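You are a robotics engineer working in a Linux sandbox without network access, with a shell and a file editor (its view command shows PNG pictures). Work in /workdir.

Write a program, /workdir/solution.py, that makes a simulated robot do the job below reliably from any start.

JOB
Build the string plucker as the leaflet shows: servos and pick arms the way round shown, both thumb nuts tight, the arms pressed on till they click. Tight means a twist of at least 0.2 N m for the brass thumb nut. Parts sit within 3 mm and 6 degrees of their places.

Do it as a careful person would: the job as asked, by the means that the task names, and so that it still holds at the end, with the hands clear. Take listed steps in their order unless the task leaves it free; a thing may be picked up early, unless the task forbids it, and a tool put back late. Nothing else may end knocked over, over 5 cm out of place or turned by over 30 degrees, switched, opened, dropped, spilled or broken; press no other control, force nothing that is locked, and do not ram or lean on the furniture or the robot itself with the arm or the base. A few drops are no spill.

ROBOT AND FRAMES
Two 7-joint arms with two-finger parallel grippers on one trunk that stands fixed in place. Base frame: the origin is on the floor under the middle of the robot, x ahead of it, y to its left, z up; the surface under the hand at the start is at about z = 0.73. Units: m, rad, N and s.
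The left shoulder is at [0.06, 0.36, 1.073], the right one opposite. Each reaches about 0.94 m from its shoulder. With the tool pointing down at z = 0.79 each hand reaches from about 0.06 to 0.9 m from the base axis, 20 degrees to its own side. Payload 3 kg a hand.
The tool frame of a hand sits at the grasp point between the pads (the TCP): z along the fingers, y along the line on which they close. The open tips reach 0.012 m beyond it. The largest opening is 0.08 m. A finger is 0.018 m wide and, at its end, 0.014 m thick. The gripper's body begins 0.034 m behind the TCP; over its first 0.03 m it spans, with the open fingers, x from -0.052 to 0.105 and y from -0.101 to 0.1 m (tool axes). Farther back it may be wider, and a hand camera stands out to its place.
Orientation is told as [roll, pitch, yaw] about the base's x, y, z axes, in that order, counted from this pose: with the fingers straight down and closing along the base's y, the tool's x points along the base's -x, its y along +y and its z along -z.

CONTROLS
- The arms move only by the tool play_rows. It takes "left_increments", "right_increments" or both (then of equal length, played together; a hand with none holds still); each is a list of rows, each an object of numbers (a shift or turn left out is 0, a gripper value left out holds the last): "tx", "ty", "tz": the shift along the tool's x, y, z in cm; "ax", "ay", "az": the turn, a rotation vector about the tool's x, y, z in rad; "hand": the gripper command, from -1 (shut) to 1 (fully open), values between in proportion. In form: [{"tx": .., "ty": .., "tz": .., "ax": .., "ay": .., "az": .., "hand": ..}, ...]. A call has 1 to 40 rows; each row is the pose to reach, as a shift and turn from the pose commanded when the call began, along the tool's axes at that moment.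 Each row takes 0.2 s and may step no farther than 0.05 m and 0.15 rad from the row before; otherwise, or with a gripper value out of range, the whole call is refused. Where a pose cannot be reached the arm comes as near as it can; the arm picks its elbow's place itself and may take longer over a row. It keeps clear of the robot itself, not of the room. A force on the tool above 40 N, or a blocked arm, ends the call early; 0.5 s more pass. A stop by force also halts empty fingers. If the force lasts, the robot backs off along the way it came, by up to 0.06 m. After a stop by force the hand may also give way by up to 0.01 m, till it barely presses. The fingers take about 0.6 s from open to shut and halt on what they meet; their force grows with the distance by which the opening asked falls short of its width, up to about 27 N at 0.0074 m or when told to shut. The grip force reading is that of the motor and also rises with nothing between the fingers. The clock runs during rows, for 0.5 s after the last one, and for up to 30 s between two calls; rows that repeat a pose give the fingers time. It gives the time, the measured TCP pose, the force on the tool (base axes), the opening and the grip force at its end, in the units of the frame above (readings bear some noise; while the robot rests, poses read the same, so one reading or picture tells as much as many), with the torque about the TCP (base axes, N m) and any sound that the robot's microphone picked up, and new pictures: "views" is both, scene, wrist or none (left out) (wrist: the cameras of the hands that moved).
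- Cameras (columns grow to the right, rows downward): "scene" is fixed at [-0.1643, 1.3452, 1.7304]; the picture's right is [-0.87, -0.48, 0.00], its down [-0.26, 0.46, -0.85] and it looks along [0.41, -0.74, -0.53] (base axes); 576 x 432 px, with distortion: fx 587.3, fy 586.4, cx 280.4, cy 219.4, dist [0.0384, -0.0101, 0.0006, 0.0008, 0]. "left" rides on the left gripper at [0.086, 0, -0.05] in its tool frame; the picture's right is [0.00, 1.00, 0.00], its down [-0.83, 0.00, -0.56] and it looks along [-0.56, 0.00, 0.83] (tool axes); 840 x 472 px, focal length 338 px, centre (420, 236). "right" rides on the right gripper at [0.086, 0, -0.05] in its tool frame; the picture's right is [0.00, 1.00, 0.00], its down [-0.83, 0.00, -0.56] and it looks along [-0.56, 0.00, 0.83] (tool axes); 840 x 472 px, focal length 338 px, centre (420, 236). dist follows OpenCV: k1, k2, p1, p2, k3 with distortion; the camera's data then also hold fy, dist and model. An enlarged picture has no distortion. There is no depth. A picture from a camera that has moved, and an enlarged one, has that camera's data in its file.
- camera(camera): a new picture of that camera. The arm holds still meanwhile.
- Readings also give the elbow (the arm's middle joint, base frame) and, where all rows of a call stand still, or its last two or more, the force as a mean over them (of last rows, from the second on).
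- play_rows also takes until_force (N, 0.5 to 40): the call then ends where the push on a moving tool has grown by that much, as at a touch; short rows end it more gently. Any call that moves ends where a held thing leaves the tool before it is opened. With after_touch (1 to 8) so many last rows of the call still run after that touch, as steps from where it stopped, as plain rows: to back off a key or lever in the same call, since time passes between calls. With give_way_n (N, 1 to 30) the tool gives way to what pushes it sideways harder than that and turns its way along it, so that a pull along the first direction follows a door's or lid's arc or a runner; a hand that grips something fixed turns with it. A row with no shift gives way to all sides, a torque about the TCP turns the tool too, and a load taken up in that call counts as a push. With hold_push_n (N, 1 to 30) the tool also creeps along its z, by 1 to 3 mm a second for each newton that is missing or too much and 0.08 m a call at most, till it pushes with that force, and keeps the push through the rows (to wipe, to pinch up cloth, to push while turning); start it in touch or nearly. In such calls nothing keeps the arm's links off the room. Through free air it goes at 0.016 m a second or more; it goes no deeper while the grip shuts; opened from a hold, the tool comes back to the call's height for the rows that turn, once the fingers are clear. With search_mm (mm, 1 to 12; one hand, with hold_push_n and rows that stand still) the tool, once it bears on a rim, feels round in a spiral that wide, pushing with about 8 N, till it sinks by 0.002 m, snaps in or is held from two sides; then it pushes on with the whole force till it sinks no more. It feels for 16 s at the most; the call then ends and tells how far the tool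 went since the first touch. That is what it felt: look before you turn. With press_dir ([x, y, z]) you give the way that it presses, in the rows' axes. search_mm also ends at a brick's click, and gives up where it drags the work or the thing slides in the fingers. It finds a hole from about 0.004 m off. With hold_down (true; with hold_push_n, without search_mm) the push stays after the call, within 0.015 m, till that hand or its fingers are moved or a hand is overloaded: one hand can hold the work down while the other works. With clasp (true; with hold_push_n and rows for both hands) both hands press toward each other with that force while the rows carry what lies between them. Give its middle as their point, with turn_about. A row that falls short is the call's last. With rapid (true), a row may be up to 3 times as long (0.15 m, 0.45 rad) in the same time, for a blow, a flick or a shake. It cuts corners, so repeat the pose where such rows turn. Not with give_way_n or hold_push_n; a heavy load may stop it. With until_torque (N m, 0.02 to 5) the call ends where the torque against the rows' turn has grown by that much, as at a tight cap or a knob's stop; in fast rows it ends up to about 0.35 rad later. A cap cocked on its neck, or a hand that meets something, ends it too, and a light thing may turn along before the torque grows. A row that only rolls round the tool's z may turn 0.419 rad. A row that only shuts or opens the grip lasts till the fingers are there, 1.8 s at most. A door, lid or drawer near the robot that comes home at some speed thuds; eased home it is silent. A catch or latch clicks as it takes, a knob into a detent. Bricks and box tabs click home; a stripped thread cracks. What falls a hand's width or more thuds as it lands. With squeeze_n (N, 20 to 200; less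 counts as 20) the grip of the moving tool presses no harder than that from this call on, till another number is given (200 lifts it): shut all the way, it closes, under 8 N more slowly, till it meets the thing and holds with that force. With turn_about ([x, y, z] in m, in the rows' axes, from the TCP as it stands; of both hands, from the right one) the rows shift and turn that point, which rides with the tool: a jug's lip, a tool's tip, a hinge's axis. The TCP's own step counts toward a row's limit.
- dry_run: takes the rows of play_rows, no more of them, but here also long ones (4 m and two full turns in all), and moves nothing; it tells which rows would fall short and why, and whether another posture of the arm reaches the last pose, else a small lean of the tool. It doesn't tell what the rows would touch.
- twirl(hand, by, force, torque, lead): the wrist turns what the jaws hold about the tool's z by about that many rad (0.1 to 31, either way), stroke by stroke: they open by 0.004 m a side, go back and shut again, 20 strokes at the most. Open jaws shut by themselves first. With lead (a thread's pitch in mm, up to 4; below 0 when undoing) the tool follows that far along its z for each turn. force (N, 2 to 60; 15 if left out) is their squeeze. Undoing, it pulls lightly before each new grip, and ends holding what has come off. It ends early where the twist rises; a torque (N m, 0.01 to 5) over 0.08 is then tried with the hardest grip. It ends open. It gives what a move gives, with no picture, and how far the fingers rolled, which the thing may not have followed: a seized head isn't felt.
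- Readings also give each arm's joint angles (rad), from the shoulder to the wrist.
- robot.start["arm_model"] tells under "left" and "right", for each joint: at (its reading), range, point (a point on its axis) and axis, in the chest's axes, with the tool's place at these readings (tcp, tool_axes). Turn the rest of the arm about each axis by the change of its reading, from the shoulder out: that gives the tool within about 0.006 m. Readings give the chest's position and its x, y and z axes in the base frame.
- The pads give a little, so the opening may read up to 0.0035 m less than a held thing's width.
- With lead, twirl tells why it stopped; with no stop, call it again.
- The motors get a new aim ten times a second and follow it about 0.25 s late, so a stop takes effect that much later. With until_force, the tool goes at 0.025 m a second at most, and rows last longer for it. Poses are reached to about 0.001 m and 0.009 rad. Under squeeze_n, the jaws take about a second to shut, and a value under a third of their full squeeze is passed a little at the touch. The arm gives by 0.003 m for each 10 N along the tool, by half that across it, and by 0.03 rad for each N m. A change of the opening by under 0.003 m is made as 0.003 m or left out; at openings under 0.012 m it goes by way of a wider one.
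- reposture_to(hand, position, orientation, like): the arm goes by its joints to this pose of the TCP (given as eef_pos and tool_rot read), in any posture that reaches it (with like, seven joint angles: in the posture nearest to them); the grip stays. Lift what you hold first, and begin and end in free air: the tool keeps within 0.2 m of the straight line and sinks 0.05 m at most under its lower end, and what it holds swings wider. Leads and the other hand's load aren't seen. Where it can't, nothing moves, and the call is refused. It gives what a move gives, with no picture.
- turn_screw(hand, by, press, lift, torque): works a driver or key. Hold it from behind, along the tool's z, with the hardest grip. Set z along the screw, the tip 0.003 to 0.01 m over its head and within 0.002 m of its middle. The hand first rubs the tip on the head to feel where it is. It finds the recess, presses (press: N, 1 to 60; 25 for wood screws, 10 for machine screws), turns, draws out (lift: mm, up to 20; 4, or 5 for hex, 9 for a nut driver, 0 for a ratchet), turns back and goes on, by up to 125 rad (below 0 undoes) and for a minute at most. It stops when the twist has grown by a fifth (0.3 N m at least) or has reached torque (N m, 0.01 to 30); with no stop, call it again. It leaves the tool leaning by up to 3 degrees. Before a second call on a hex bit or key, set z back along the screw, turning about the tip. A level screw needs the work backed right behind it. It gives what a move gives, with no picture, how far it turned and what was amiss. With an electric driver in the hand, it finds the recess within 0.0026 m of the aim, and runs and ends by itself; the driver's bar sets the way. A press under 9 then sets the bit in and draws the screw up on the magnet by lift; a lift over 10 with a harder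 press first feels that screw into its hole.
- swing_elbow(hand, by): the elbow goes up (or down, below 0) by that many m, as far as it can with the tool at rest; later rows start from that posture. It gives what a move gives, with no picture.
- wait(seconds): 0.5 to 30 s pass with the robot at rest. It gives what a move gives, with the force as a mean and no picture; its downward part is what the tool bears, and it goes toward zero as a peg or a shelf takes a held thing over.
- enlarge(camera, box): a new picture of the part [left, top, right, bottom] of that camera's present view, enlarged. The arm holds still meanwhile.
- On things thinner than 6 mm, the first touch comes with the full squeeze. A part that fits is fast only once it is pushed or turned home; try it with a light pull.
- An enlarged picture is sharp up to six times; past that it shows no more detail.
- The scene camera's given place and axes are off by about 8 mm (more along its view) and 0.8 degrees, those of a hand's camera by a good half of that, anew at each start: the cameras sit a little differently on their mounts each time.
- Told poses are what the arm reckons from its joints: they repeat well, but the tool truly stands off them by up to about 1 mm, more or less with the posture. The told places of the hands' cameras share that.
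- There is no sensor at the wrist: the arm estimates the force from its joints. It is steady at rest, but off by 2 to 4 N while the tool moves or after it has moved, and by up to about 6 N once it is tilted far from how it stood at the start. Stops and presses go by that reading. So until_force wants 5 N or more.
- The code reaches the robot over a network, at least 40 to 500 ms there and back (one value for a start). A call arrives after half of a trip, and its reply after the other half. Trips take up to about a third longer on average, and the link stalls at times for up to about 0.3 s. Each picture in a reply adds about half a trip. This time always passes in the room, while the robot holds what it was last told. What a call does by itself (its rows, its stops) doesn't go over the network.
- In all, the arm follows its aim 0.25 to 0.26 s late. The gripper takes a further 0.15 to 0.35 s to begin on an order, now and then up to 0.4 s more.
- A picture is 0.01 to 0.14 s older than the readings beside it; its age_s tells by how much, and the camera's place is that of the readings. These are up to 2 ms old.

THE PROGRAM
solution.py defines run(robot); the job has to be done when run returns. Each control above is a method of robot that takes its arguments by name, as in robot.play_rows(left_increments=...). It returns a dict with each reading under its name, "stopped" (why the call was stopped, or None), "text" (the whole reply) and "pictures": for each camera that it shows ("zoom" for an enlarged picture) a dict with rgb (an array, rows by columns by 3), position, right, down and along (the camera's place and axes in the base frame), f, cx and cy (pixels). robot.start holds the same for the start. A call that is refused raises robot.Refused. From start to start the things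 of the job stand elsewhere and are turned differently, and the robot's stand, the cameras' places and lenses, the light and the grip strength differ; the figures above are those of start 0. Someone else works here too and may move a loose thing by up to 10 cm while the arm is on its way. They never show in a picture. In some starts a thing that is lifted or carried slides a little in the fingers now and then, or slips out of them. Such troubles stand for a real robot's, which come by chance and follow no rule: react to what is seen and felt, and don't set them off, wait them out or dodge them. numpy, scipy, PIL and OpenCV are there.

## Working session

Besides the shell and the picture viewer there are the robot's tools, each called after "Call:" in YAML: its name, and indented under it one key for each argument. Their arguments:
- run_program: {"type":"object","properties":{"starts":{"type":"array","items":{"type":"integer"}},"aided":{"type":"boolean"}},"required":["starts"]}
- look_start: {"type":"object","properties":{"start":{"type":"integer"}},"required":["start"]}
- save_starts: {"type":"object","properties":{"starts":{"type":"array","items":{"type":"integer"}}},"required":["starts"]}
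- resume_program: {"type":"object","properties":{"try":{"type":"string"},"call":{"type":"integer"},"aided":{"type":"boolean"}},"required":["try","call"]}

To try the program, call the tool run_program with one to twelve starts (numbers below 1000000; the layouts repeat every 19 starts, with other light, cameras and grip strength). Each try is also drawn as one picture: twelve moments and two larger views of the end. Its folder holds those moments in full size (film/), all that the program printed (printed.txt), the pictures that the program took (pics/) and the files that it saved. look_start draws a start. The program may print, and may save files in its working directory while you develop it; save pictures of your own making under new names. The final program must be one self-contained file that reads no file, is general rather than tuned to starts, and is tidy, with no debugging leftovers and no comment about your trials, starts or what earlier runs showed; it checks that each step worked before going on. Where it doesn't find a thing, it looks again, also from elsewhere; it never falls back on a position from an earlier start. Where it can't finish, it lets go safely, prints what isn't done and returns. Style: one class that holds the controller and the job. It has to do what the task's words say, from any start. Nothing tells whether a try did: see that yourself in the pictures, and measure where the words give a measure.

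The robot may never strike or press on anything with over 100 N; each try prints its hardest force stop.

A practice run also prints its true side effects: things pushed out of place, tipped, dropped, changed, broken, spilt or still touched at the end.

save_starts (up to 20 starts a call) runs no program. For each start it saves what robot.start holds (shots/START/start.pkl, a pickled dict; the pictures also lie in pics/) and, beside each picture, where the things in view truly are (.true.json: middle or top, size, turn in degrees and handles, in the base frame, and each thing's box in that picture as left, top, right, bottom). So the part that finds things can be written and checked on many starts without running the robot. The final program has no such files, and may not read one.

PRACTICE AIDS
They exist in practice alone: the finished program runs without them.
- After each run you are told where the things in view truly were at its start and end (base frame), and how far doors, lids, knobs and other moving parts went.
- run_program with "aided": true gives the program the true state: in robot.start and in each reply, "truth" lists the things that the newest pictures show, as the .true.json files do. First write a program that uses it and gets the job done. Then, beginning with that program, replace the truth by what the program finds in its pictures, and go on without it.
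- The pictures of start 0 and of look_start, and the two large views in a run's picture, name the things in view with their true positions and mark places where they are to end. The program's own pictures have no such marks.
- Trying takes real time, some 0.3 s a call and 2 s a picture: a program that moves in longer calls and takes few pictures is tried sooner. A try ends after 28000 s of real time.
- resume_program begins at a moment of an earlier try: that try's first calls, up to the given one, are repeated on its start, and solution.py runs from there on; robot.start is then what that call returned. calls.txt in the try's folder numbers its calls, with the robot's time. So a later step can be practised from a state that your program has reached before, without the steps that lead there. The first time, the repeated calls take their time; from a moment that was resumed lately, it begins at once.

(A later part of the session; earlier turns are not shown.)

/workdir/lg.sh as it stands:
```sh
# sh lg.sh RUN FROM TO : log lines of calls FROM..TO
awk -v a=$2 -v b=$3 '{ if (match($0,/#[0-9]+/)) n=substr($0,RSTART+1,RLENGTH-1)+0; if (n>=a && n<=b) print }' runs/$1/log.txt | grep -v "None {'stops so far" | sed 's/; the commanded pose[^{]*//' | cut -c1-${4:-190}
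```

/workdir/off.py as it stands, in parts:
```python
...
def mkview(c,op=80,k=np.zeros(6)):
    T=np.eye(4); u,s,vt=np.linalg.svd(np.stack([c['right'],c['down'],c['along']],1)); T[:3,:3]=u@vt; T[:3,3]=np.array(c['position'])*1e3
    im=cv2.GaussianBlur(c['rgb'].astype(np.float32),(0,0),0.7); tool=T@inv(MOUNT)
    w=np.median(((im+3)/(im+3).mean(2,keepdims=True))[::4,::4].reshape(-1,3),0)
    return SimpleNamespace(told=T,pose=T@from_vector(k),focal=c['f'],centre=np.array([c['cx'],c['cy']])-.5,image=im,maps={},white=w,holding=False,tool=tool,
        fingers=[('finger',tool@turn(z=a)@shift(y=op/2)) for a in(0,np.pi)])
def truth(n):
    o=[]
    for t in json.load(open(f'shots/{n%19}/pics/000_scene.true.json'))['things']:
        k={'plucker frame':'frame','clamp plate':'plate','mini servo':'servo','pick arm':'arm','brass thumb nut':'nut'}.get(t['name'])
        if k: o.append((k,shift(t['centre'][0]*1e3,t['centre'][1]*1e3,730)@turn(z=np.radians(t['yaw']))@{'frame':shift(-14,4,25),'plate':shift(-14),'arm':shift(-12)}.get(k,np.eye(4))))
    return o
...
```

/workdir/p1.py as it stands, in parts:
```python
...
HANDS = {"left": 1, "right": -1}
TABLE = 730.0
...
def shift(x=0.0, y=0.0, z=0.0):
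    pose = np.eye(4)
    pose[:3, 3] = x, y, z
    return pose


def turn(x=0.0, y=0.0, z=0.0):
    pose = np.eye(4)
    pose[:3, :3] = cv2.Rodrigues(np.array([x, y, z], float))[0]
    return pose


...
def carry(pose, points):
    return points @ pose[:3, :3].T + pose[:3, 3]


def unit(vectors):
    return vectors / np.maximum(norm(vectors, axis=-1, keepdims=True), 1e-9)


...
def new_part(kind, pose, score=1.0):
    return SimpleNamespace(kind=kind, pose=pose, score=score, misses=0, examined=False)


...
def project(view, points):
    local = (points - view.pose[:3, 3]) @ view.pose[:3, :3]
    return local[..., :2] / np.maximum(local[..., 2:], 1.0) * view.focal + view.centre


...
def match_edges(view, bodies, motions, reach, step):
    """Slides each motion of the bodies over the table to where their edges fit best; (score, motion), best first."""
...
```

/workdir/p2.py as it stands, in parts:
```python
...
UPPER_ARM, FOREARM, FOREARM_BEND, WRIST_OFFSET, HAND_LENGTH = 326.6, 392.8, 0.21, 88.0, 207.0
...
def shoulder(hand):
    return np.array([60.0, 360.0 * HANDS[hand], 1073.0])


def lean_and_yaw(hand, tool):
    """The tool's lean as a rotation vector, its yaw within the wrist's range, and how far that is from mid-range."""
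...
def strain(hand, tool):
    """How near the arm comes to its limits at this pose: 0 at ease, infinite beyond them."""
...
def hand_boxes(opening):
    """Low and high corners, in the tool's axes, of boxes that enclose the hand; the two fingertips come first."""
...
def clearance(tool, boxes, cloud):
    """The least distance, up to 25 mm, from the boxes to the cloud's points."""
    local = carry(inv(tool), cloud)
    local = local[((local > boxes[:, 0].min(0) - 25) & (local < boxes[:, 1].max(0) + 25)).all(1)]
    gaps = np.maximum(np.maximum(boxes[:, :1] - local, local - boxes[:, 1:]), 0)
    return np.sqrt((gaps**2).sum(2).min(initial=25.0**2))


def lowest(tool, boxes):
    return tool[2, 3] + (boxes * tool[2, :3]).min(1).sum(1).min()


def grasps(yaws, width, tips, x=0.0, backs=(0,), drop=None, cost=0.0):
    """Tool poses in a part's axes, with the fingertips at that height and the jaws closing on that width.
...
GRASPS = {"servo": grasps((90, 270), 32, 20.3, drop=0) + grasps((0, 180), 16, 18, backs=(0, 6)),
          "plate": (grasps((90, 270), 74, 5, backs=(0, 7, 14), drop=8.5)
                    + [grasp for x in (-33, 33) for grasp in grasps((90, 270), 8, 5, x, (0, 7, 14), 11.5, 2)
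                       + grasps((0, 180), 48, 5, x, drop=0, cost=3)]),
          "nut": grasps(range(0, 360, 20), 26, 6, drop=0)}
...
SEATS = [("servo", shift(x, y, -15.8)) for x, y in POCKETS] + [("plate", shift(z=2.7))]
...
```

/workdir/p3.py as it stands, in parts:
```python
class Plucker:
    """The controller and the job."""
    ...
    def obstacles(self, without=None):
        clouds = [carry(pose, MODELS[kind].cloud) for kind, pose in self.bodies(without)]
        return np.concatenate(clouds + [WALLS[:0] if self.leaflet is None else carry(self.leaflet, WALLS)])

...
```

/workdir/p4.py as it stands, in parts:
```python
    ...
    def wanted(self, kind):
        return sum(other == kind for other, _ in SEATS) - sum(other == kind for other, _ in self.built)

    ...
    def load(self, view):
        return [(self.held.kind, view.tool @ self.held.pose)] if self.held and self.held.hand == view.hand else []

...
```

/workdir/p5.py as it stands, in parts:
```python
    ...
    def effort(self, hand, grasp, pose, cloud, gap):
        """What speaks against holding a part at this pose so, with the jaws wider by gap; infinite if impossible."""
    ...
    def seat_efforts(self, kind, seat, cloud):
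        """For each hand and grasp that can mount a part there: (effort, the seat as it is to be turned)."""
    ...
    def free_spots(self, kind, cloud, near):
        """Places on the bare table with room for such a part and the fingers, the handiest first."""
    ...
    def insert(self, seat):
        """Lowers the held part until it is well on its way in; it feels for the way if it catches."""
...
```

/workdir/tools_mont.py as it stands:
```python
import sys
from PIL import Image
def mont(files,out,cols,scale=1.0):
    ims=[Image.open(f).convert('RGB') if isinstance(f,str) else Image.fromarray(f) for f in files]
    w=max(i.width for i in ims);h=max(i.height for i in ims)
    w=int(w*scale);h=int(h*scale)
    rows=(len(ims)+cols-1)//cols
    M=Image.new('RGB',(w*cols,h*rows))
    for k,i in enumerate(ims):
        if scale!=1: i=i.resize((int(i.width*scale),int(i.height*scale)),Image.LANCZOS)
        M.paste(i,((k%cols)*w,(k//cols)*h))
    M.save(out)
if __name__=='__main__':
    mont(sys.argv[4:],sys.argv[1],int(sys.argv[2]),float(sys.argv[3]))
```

View /workdir/start0/pics/000_scene.png

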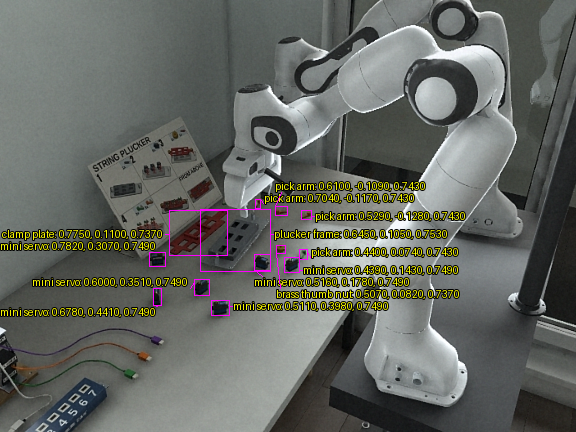

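```bash
cd /workdir && cat off.py; ls runs/006_start0 runs/007_start9; python - <<'E'
import pickle
d=pickle.load(open('runs/007_start9/leaf.pkl','rb'))
print(type(d), d.keys() if isinstance(d,dict) else len(d))
for k,v in (d.items() if isinstance(d,dict) else []): print(k, getattr(v,'shape',v) if k!='pictures' else {a:{x:getattr(y,'shape',y) for x,y in b.items()} for a,b in v.items()})
E
```

```text
import pickle,json,glob,time,sys,numpy as np
t0=time.time()
exec(''.join(open(f).read() for f in sorted(glob.glob('p[1-9].py'))))
np.set_printoptions(precision=2,suppress=True,linewidth=200)
from tools_mont import mont
A=np.arcsin(.562); MOUNT=np.eye(4); MOUNT[:3,:3]=np.array([[0,1,0],[-np.cos(A),0,-np.sin(A)],[-np.sin(A),0,np.cos(A)]]).T; MOUNT[:3,3]=86.2,0,-50.4
def mkview(c,op=80,k=np.zeros(6)):
    T=np.eye(4); u,s,vt=np.linalg.svd(np.stack([c['right'],c['down'],c['along']],1)); T[:3,:3]=u@vt; T[:3,3]=np.array(c['position'])*1e3
    im=cv2.GaussianBlur(c['rgb'].astype(np.float32),(0,0),0.7); tool=T@inv(MOUNT)
    w=np.median(((im+3)/(im+3).mean(2,keepdims=True))[::4,::4].reshape(-1,3),0)
    return SimpleNamespace(told=T,pose=T@from_vector(k),focal=c['f'],centre=np.array([c['cx'],c['cy']])-.5,image=im,maps={},white=w,holding=False,tool=tool,
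        fingers=[('finger',tool@turn(z=a)@shift(y=op/2)) for a in(0,np.pi)])
def truth(n):
    o=[]
    for t in json.load(open(f'shots/{n%19}/pics/000_scene.true.json'))['things']:
        k={'plucker frame':'frame','clamp plate':'plate','mini servo':'servo','pick arm':'arm','brass thumb nut':'nut'}.get(t['name'])
        if k: o.append((k,shift(t['centre'][0]*1e3,t['centre'][1]*1e3,730)@turn(z=np.radians(t['yaw']))@{'frame':shift(-14,4,25),'plate':shift(-14),'arm':shift(-12)}.get(k,np.eye(4))))
    return o
def sur(n):
    d=glob.glob(f'runs/00[67]_start{n}')[0]
    return [mkview(pickle.load(open(f'{d}/sur_{nm}.pkl','rb'))) for nm in('left0','left1','right0','right1')]
def draw(v,bodies,g=.7,step=None):
    im=(255*(np.clip(v.image,0,255)/255.)**g).astype(np.uint8).copy()
    for b in bodies:
        P,_=outline(v,[b],step or 5*norm(b[1][:3,3]-v.pose[:3,3])/v.focal,bodies)
        for u in project(v,P[in_picture(v,P)]): cv2.circle(im,tuple(int(x) for x in np.round(u*16)),10,(255,0,255),-1,cv2.LINE_AA,4)
    return im[::-1,::-1]
def ldv(f):
    d=pickle.load(open(f,'rb')); v=SimpleNamespace(**d); v.rgb=cv2.imdecode(v.jpg,1); v.image=cv2.GaussianBlur(v.rgb.astype(np.float32),(0,0),0.7); v.maps={}; return v
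def restore(v):
    s=Plucker(SimpleNamespace(start=v.reply)); vars(s).update(pickle.loads(pickle.dumps(v.state))); return s
def vec(T): return to_vector(T)*[1,1,1,57.3,57.3,57.3]
runs/006_start0:
calls.txt
film
film.png
leaf.pkl
leaf.png
pics
printed.txt
solution.py
sur_left0.pkl
sur_left0.png
sur_left1.pkl
sur_left1.png
sur_right0.pkl
sur_right0.png
sur_right1.pkl
sur_right1.png

runs/007_start9:
calls.txt
film
film.png
leaf.pkl
leaf.png
pics
printed.txt
solution.py
sur_left0.pkl
sur_left0.png
sur_left1.pkl
sur_left1.png
sur_right0.pkl
sur_right0.png
sur_right1.pkl
sur_right1.png
<class 'dict'> dict_keys(['position', 'right', 'down', 'along', 'f', 'cx', 'cy', 'age_s', 'rgb', 'truth', 'read'])
position (3,)
right (3,)
down (3,)
along (3,)
f 505.9
cx 420.0
cy 263.7
age_s 0.023
rgb (472, 840, 3)
truth None
read {'left_eef_pos': [0.38, 0.4, 1.0497], 'left_tool_rot': [-0.001, 0.005, 0.002], 'left_wrist_force': [0.1, -1.1, 0.6], 'left_wrist_torque': [-0.04, 0.01, 0.04], 'left_opening': 0.0802, 'left_gripper_force': 0.0, 'left_joint angles': [-0.045, -0.705, -0.077, 2.77, -0.054, 1.082, -0.077], 'left_elbow': [-0.0823, 0.3602, 1.3673], 'right_eef_pos': [0.6804, -0.02, 1.0305], 'right_tool_rot': [0.004, -0.398, 0.0], 'right_wrist_force': [1.2, 0.9, 0.8], 'right_wrist_torque': [0.0, 0.16, -0.09], 'right_opening': 0.0802, 'right_gripper_force': 0.1, 'right_joint angles': [0.476, 0.367, 0.056, 1.787, -0.349, 0.667, 0.764], 'right_elbow': [0.227, -0.2689, 1.3389], "right joints allow a turn about the tool's z of": [1.396, -4.712]}
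```

```bash
cd /workdir && export OPENBLAS_NUM_THREADS=1 && cat > t14.py <<'E'
from off import *
LF={0:(926,110),1:(976,10),2:(930,-53),3:(1028,74),4:(985,-42),5:(1029,48),6:(933,-47),7:(931,67),8:(933,-106),9:(1030,-56),10:(929,-26),11:(934,15),12:(1030,-105),13:(976,110),14:(926,-40),15:(1020,12),16:(935,-41),17:(985,88),18:(926,-40)}
ims=[]
for n in range(19):
    d=glob.glob(f'runs/00[67]_start{n}')[0]
    v=mkview(pickle.load(open(d+'/leaf.pkl','rb'))); v.fingers=[]
    guesses=[shift(LF[n][0]-91,LF[n][1],730)@turn(z=y) for y in np.linspace(-.2,.2,21)]
    sh,pose=match_edges(v,[('leaflet',np.eye(4))],guesses,30,18)[0]
    a,b=np.meshgrid(np.linspace(211,-211,560),np.linspace(280,0,370))
    P=carry(pose@turn(y=-np.pi/3),np.stack([b,a,0*a],-1))
    ims.append(cv2.remap((255*(np.clip(v.image/np.percentile(v.image,97),0,1))**.8).astype(np.uint8),project(v,P).astype(np.float32),None,cv2.INTER_LINEAR))
    cv2.putText(ims[-1],str(n),(385,215),0,.7,(255,0,0),2)
mont([ims[0]],'v/b.png',1,1.6)
mont([i[185:,370:] for i in ims],'v/a.png',7,1.1)
E
python t14.py
```

```text
(no output)
```

View /workdir/v/a.png

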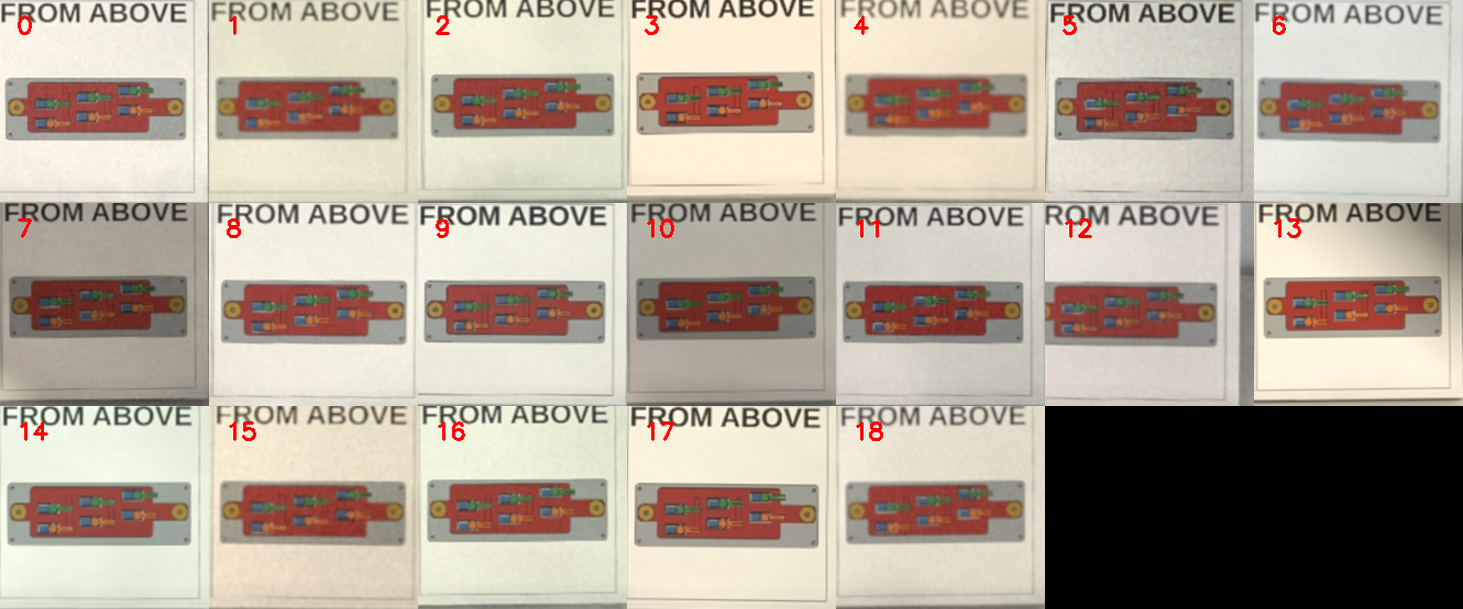

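View /workdir/v/b.png

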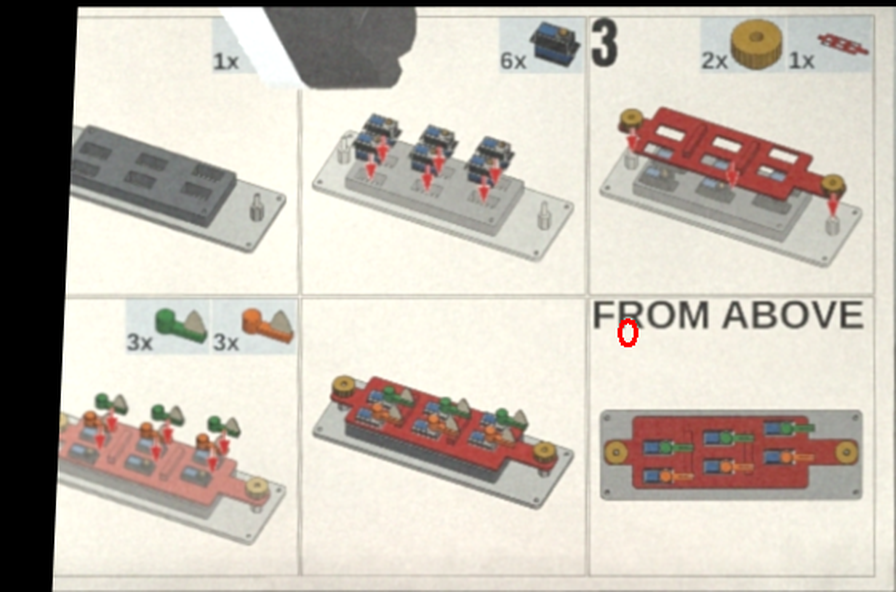

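```bash
cd /workdir && export OPENBLAS_NUM_THREADS=1; mkdir -p bak2 && cp p?.py dev.py bak2/; python st.py 023; python - <<'E'
import json
for n in (5,24,43,62,9,28):
    T=json.load(open(f'shots/{n}/pics/000_scene.true.json'))['things']
    print(n,[(t['name'][:7],[round(x*1e3) for x in t['centre'][:2]],round(t.get('yaw',0))) for t in T if n in(5,9) or t['centre'][0]>.84])
E
```

```text
('frame', 'a') 237 [0.64 0.72 0.75 0.84 0.92 0.99]
('frame', 'n') 75 [0.58 0.59 0.62 0.78 0.91 0.93]
('frame', 'p') 36 [0.   0.   0.   0.81 0.95 0.96]
('frame', 's') 180 [0.74 0.79 0.83 0.91 0.97 0.99]
('ins', 'a') 54 [0.3  0.41 0.59 1.79 2.67 2.76]
('ins', 'n') 18 [4.2  4.23 4.34 6.34 6.82 6.9 ]
('ins', 'p') 10 [ 0.91  1.47  3.69 11.07 11.85 11.85]
('ins', 's') 60 [-0.76 -0.64 -0.47 -0.07  0.23  4.21]
('insp', 'a') 109 [0.79 0.8  0.89 0.96 0.99 0.99]
('insp', 'n') 36 [0.92 0.92 0.93 0.97 1.   1.  ]
('insp', 'p') 9 [0.83 0.83 0.84 0.89 0.91 0.91]
('insp', 's') 60 [0.75 0.76 0.77 0.89 0.96 0.97]
('lean', 'a') 54 [0.13 0.14 0.16 0.39 0.8  1.  ]
('lean', 'n') 18 [0.16 0.18 0.26 0.53 1.25 2.41]
('lean', 'p') 9 [0.08 0.08 0.08 0.22 0.47 0.54]
('lean', 's') 60 [0.26 0.27 0.36 0.73 1.23 1.33]
('load', 'a') 126 [0.62 0.67 0.89 0.99 1.   1.  ]
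('load', 'n') 41 [0.87 0.88 0.9  0.94 0.98 0.99]
('load', 'p') 21 [0.85 0.85 0.86 0.89 0.93 0.94]
('load', 's') 127 [0.88 0.89 0.9  0.98 1.   1.  ]
('ntw', 'n') 18 [ 4.  4.  4.  8. 45. 45.]
('pick', 'a') 70 [0.83 0.84 0.86 0.93 0.95 0.96]
('pick', 'n') 21 [0.94 0.94 0.96 0.97 0.98 0.98]
('pick', 'p') 11 [0.89 0.89 0.89 0.91 0.94 0.94]
('pick', 's') 71 [0.8  0.8  0.82 0.87 0.91 0.92]
('press', 'a') 55 [0.   0.54 1.   1.   1.   1.  ]
('side', 'a') 109 [0.06 0.08 0.24 0.69 1.35 2.31]
('side', 'n') 36 [0.02 0.03 0.07 0.22 0.47 0.79]
('side', 'p') 9 [0.05 0.05 0.06 0.15 0.49 0.61]
('side', 's') 60 [0.06 0.08 0.15 0.41 0.9  1.19]
('tw', 'n') 16 [0.27 0.27 0.27 0.41 0.47 0.49]
('yaw', 'a') 109 [0.04 0.05 0.08 0.34 1.02 1.71]
('yaw', 'n') 36 [0. 0. 0. 0. 0. 0.]
('yaw', 'p') 9 [0.04 0.04 0.04 0.11 0.28 0.32]
('yaw', 's') 60 [0.   0.01 0.03 0.39 1.18 1.56]
('z', 'a') 54 [-0.38 -0.25  0.16  0.73  1.21  1.52]
('z', 'n') 18 [-0.67 -0.6  -0.3   0.27  1.37  1.41]
('z', 'p') 9 [0.16 0.17 0.21 0.38 0.45 0.45]
('z', 's') 60 [-1.94 -1.9  -1.58 -0.67  0.    0.14]
5 [('plucker', [739, -120], -96), ('clamp p', [873, 35], -89), ('mini se', [563, 17], -70), ('mini se', [850, 243], 61), ('mini se', [641, 295], 104), ('mini se', [798, 391], 36), ('mini se', [639, 169], 30), ('mini se', [771, 253], 60), ('pick ar', [762, 161], -160), ('pick ar', [602, -83], 148), ('pick ar', [601, -204], -47), ('pick ar', [842, -262], 77), ('pick ar', [929, -205], 92), ('pick ar', [731, 77], -10), ('brass t', [707, 440], 92), ('brass t', [664, 94], 151)]
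24 [('clamp p', [873, 36], -89), ('mini se', [850, 244], 61), ('pick ar', [842, -262], 77), ('pick ar', [929, -204], 92)]
43 [('clamp p', [873, 36], -89), ('mini se', [850, 244], 61), ('pick ar', [842, -262], 77), ('pick ar', [929, -204], 92)]
62 [('clamp p', [873, 36], -89), ('mini se', [850, 244], 61), ('pick ar', [842, -262], 77), ('pick ar', [929, -204], 92)]
9 [('plucker', [758, -25], -87), ('clamp p', [875, -40], -90), ('mini se', [564, 39], 82), ('mini se', [913, 219], -124), ('mini se', [648, 8], 6), ('mini se', [756, 279], 122), ('mini se', [517, 150], 136), ('mini se', [726, 191], 155), ('pick ar', [551, -280], 163), ('pick ar', [689, -241], 34), ('pick ar', [586, -95], -123), ('pick ar', [903, -334], -24), ('pick ar', [492, -96], -123), ('pick ar', [752, -380], 52), ('brass t', [664, 58], 160), ('brass t', [651, -33], 3)]
28 [('clamp p', [875, -40], -90), ('mini se', [913, 219], -124), ('pick ar', [903, -334], -24)]
```

```bash
cd /workdir && export OPENBLAS_NUM_THREADS=1 && (python t7.py 5 3 & python t7.py 9 15; wait)
```

```text
9 18s sL1 sR3t-11/32 sR4 sL1 sL2 sL12t-34/32> sR1 P-NONE nL1 nR1 gL2 gR4 gR2 oR7> oL3 oR7t20/14 oR7t20/14
15 14s sL1 sL1 sR3 sL1 sL1 sL5 pR16t31/8> pR5t11/74 nL1 nR1 gL2 gL4 gR3 oL5 oR3 oR8t20/14
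5 19s sR1 sR4 sL6t-11/32> sR1 sL2 sL5t11/32 sL5> sR1 pL12t31/8 nL2 nR2 gR2 gL6> gR2 G-NONE oR2 oR5t11/14 oR9t20/14
3 17s sL1 sL1 sL1 sL5> sL1 sL6t20/32 sL13t-34/16> sL1 pL10t20/74 nR2 nL3 gL2 gL2 gR6> gL2 oR3 oR3 oR9t-11/14
```

```bash
cd /workdir && export OPENBLAS_NUM_THREADS=1 && cat > t15.py <<'E'
from off import *
exec(open('t7.py').read().split('\n')[1])
def state(n,built):
    T=truth(n); s=Plucker(SimpleNamespace(start={})); s.frame=T[0][1]; s.leaflet=shift(LF[n][0]-91,LF[n][1],730); a=0
    s.built=SEATS[:built]
    for k,p in T[1:]:
        if k=='arm': k=('green','orange')[a%2]; a+=1
        if k=='nut': p=shift(*p[:3,3])
        if s.wanted(k): s.loose.append(new_part(k,p))
    return s
if __name__=='__main__':
  s=state(9,6); part=s.loose[0]; cloud=s.obstacles(part)
  seats=s.seat_efforts('plate',SEATS[6][1],cloud)
  for hand,(i,g) in product(HANDS,enumerate(GRASPS['plate'])):
    tool=part.pose@g.pose
    if strain(hand,tool)<np.inf:
        b=hand_boxes(min(80,g.width+11))
        print(hand,g.width,g.tilt,g.pose[:3,3],'strain %.1f'%strain(hand,tool),np.array([clearance(tool,b[:6],cloud),*[clearance(tool,b[k:k+1],cloud) for k in range(6,11)],lowest(tool,b)-TABLE]),'%.1f'%s.effort(hand,g,part.pose,cloud,11),(hand,i) in seats)
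  print(len(seats), s.free_spots('plate',cloud,np.array([560,0])))
E
python t15.py
```

```text
right 8 -0.6 [33.   -1.13 18.65] strain 2.6 [25.   25.   25.    0.    0.   14.1  -4.41] inf False
right 8 0.55 [33.   -1.05 18.65] strain 3.3 [25.   25.    2.57 25.   25.   19.77  3.72] inf False
right 8 0.65 [33.   -1.21 18.61] strain 2.2 [25.   25.    0.   25.   25.    8.29  3.61] inf False
right 8 0.65 [33.    5.79 18.61] strain 3.2 [25.   25.    2.01 25.   25.    8.87  3.61] inf False
91 [array([460., 100.]), array([500., 160.]), array([400., 140.]), array([540., 220.]), array([440., 200.]), array([400.,  60.]), array([600., 260.]), array([480., 260.])]
```

```bash
cd /workdir && export OPENBLAS_NUM_THREADS=1 && cat > /tmp/t.py <<'E'
import sys; sys.path.insert(0,'.')
import off
from t15 import *
off.TILTS=(0.35,0.4,0.45,0.5,.55,.6,.65,.7,.75,.8,.85,.9)
def spare(hand,tool):
    wrist = tool[:3, 3] - HAND_LENGTH * tool[:3, 2] - shoulder(hand)
    wrist -= WRIST_OFFSET * unit(wrist - tool[:3, 2] * (wrist @ tool[:3, 2]))
    return UPPER_ARM + FOREARM - norm(wrist)
def show(s,part,G):
  cloud=s.obstacles(part)
  for hand,g in product(HANDS,G):
    tool=part.pose@g.pose
    if strain(hand,tool)<np.inf and s.effort(hand,g,part.pose,cloud,11)<np.inf:
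        b=hand_boxes(min(80,g.width+11))
        print(hand,g.width,g.tilt,g.pose[:3,3],'spare %.1f'%spare(hand,tool),np.array([clearance(tool,b[:6],cloud),*[clearance(tool,b[k:k+1],cloud) for k in range(6,11)],lowest(tool,b[6:])-TABLE]),'%.1f'%s.effort(hand,g,part.pose,cloud,11),'tw %.2f'%lean_and_yaw(hand,tool)[2])
s=state(9,6); show(s,s.loose[0],[g for x in(-33,33) for t in(5,7.5) for g in grasps((90,270),8,t,x,(-7,0,7,14))])
s=state(5,9); p=[p for p in s.loose if p.pose[0,3]>920][0]; show(s,p,grasps((90,270),38,1.5,12,(0,2,4,6)))
E
python /tmp/t.py; grep -h "tilt 0.[4-9]\|tilt -0.[4-9]" runs/023*/log.txt runs/019*/log.txt | cut -c1-120
```

```text
right 8 0.55 [33.   -1.05 21.15] spare 4.6 [25.   25.    3.87 25.   25.   22.12 29.78] 7.4 tw 1.95
right 8 0.65 [33.    5.79 21.11] spare 5.1 [25.   25.    3.53 25.   25.   11.11 23.08] 8.8 tw 1.95
right 38 0.75 [12.    1.36 14.97] spare 3.0 [ 7.27 25.   20.96 25.   25.   25.   10.26] 7.4 tw 2.19
#137 t=252 5 s(921,366,148)0.91 left cost 13.0 w 16 tilt -0.6 [559.83 219.83 730.     0.     0.    45.  ] cpu 54.68
#109 t=221 4 s(777,110,-122)0.74 left cost 5.5 w 32 tilt -0.4 False cpu 55.79
#219 t=466 6 p(874,-74,-90)0.76 right cost 11.61 w 8 tilt 0.45 False cpu 118.59
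#221 t=478 6 p(885,-112,-90)0.92 right cost 10.55 w 74 tilt 0.45 False cpu 128.07
#146 t=307 6 p(856,0,-85)0.93 right cost 16.18 w 8 tilt 0.55 [ 446.09    6.09  730.     -0.     -0.   -135.01] cpu 61.66
#123 t=245 5 s(873,228,76)0.82 left cost 4.89 w 32 tilt -0.4 False cpu 36.2
#133 t=261 5 s(871,225,76)0.90 left cost 9.94 w 32 tilt -0.4 False cpu 38.4
```

```bash
cd /workdir && python - <<'E'
import pickle
d=pickle.load(open('shots/5/start.pkl','rb'))
m=d['arm_model']['right']
print(m)
E
grep -h "out of reach" runs/0[12]*/log.txt | cut -c1-300 | head
```

```text
{'at': [0.19059, -0.17942, 0.0925, 2.24833, 0.01868, 1.07233, 0.27245], 'range': [[-2.86234, 2.86234], [-1.72788, 1.72788], [-2.86234, 2.86234], [0.10472, 3.03687], [-2.86234, 2.86234], [-0.57596, 3.12414], [-3.64774, 2.07694]], 'point': [[0.06, -0.36, 0.0], [0.06, -0.36, 0.0], [0.0046, -0.3707, 0.3109], [0.0825, -0.3479, 0.3256], [0.4449, -0.245, 0.2143], [0.4449, -0.245, 0.2143], [0.5296, -0.2213, 0.1073]], 'axis': [[0.0, 0.0, 1.0], [-0.1895, 0.9819, 0.0], [-0.1753, -0.0338, 0.9839], [-0.2779, 0.9605, -0.0165], [0.8457, 0.2365, -0.4784], [-0.2693, 0.9631, -0.0001], [-0.0003, -0.0001, -1.0]], 'slides': [False, False, False, False, False, False, False], 'tcp': [0.5296, -0.2213, 0.0073], 'tool_axes': [[-1.0, -0.0002, 0.0003], [-0.0002, 1.0, -0.0001], [-0.0003, -0.0001, -1.0]]}
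   #202 play_rows None {'left hand out of reach, approached as far as the arm can': 'row 7 (row 7: joint 2, 7 at its end (1 is at the shoulder); short by 0.017 m and 0.122 rad)'}
!! #202 pick the left hand was held up: out of reach []
    raise RuntimeError(f"the {hand} hand was held up: {self.reply['stopped'] or 'out of reach'}")
RuntimeError: the left hand was held up: out of reach
    raise RuntimeError(f"the {hand} hand was held up: {self.reply['stopped'] or 'out of reach'}")
   #127 swing_elbow None {'left hand out of reach, approached as far as the arm can': 'row 1'}
   #573 swing_elbow None {'right hand out of reach, approached as far as the arm can': 'row 1'}
   #599 swing_elbow None {'right hand out of reach, approached as far as the arm can': 'row 1'}
   #149 swing_elbow None {'left hand out of reach, approached as far as the arm can': 'row 1'}
   #479 swing_elbow None {'right hand out of reach, approached as far as the arm can': 'row 1'}
```

```bash
cd /workdir && for d in runs/023*; do echo $d; awk '/ 6 p\(/{f=1} / 7 n\(/{f=0} f' $d/log.txt | grep -v "frame \[\|swing\|swung" | head -9 | sed 's/; the commanded pose[^{]*//' | cut -c1-170 | grep -v "pick True\| load "; done
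```

```text
runs/023_start76
#149 t=321 6 p(776,125,-89)0.91 left cost 5.28 w 74 tilt 0.2 False cpu 46.63
  #165 lined [ 0.05  0.   20.67  0.1  -0.34  0.31]
  #166 inserted 11.27
  #169 inspect [0.89, 0.89, 0.89, 0.49, 0.34] [-0.04 -0.06  0.38  0.21  0.06  0.08] True
runs/023_start77
#152 t=297 6 p(811,25,-87)0.95 left cost 6.44 w 74 tilt 0.35 False cpu 54.16
  #169 lined [ 0.01 -0.9  20.55  0.19  0.03  0.23]
  #170 inserted 7.25
  #173 inspect [0.9, 0.9, 0.9, 0.91, 0.49] [ 0.04  0.15  0.45  0.06 -0.05  0.11] True
runs/023_start78
#148 t=288 6 p(765,14,-90)0.94 left cost 5.4 w 74 tilt 0.2 False cpu 57.64
  #165 lined [-0.62  0.1  21.95  0.35 -0.01 -0.11]
  #166 inserted 11.85
  #169 inspect [0.85, 0.85, 0.84, 0.85, 0.36] [-0.04 -0.61  0.16  0.52 -0.14  0.32] True
runs/023_start79
#169 t=309 6 p(869,103,-91)0.91 left cost 9.62 w 74 tilt 0.35 False cpu 67.97
  #188 lined [-0.13 -0.2  21.39  0.23 -0.31 -0.34]
  #189 inserted 7.09
  #192 inspect [0.88, 0.88, 0.88, 0.88, 0.82] [-0.03 -0.06  0.28  0.3  -0.01 -0.2 ] True
runs/023_start80
#208 t=496 6 p(819,26,-93)0.92 left cost 8.29 w 74 tilt 0.35 False cpu 103.68
  #224 lined [-0.26  0.41 20.81  0.28 -0.32 -0.21]
  #225 inserted 0.91
  #228 inspect [0.89, 0.89, 0.89, 0.9, 0.55] [-0.08  0.13  0.32  0.03 -0.09 -0.15] True
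runs/023_start82
#154 t=317 6 p(765,-34,-96)0.95 right cost 5.05 w 74 tilt -0.2 False cpu 55.76
  #172 lined [-0.45  0.37 21.14  0.03 -0.1  -0.2 ]
  #173 inserted 11.84
  #176 inspect [0.83, 0.83, 0.83, 0.42, 0.25] [ 0.13 -0.22  0.34 -0.09  0.02 -0.05] True
runs/023_start84
#258 t=540 6 p(774,-74,-89)0.70 right cost 5.1 w 74 tilt 0.2 False cpu 135.29
  #274 lined [-0.77  0.07 21.69  0.06  0.01 -0.22]
  #275 inserted 11.79
!! #315 relocate_frame the frame is nowhere to be seen [0.27, 0.26, 0.24, 0.25]
!! #315 inspect the frame is nowhere to be seen [0.27, 0.26, 0.24, 0.25]
!! #315 mount_part the frame is nowhere to be seen [0.27, 0.26, 0.24, 0.25]
runs/023_start86
#142 t=285 6 p(760,-59,-89)0.95 right cost 5.19 w 74 tilt 0.2 False cpu 58.53
  #158 lined [-0.08  0.09 21.52  0.13  0.16 -0.05]
  #159 inserted 11.22
  #162 inspect [0.89, 0.88, 0.89, 0.5, 0.36] [-0.05  0.02  0.42  0.37  0.04  0.21] True
runs/023_start88
#219 t=466 6 p(874,-74,-90)0.76 right cost 11.61 w 8 tilt 0.45 False cpu 118.59
  #221 pick False p(885,-112,-90)0.92 z 730.18 False
#221 t=478 6 p(885,-112,-90)0.92 right cost 10.55 w 74 tilt 0.45 False cpu 128.07
  #237 lined [ 0.39 -0.63 21.51 -0.06 -0.01  0.13]
  #238 inserted 10.92
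  #241 inspect [0.89, 0.89, 0.89, 0.89, 0.5] [ 0.22  0.2   0.45  0.18 -0.1   0.04] True
runs/023_start91
#146 t=307 6 p(856,0,-85)0.93 right cost 16.18 w 8 tilt 0.55 [ 446.09    6.09  730.     -0.     -0.   -135.01] cpu 61.66
#159 t=353 6 p(446,7,-134)1.00 right cost 5.35 w 74 tilt 0.2 False cpu 63.88
  #174 lined [ 0.61 -0.51 20.97 -0.51 -0.03  0.21]
  #175 inserted 7.28
```

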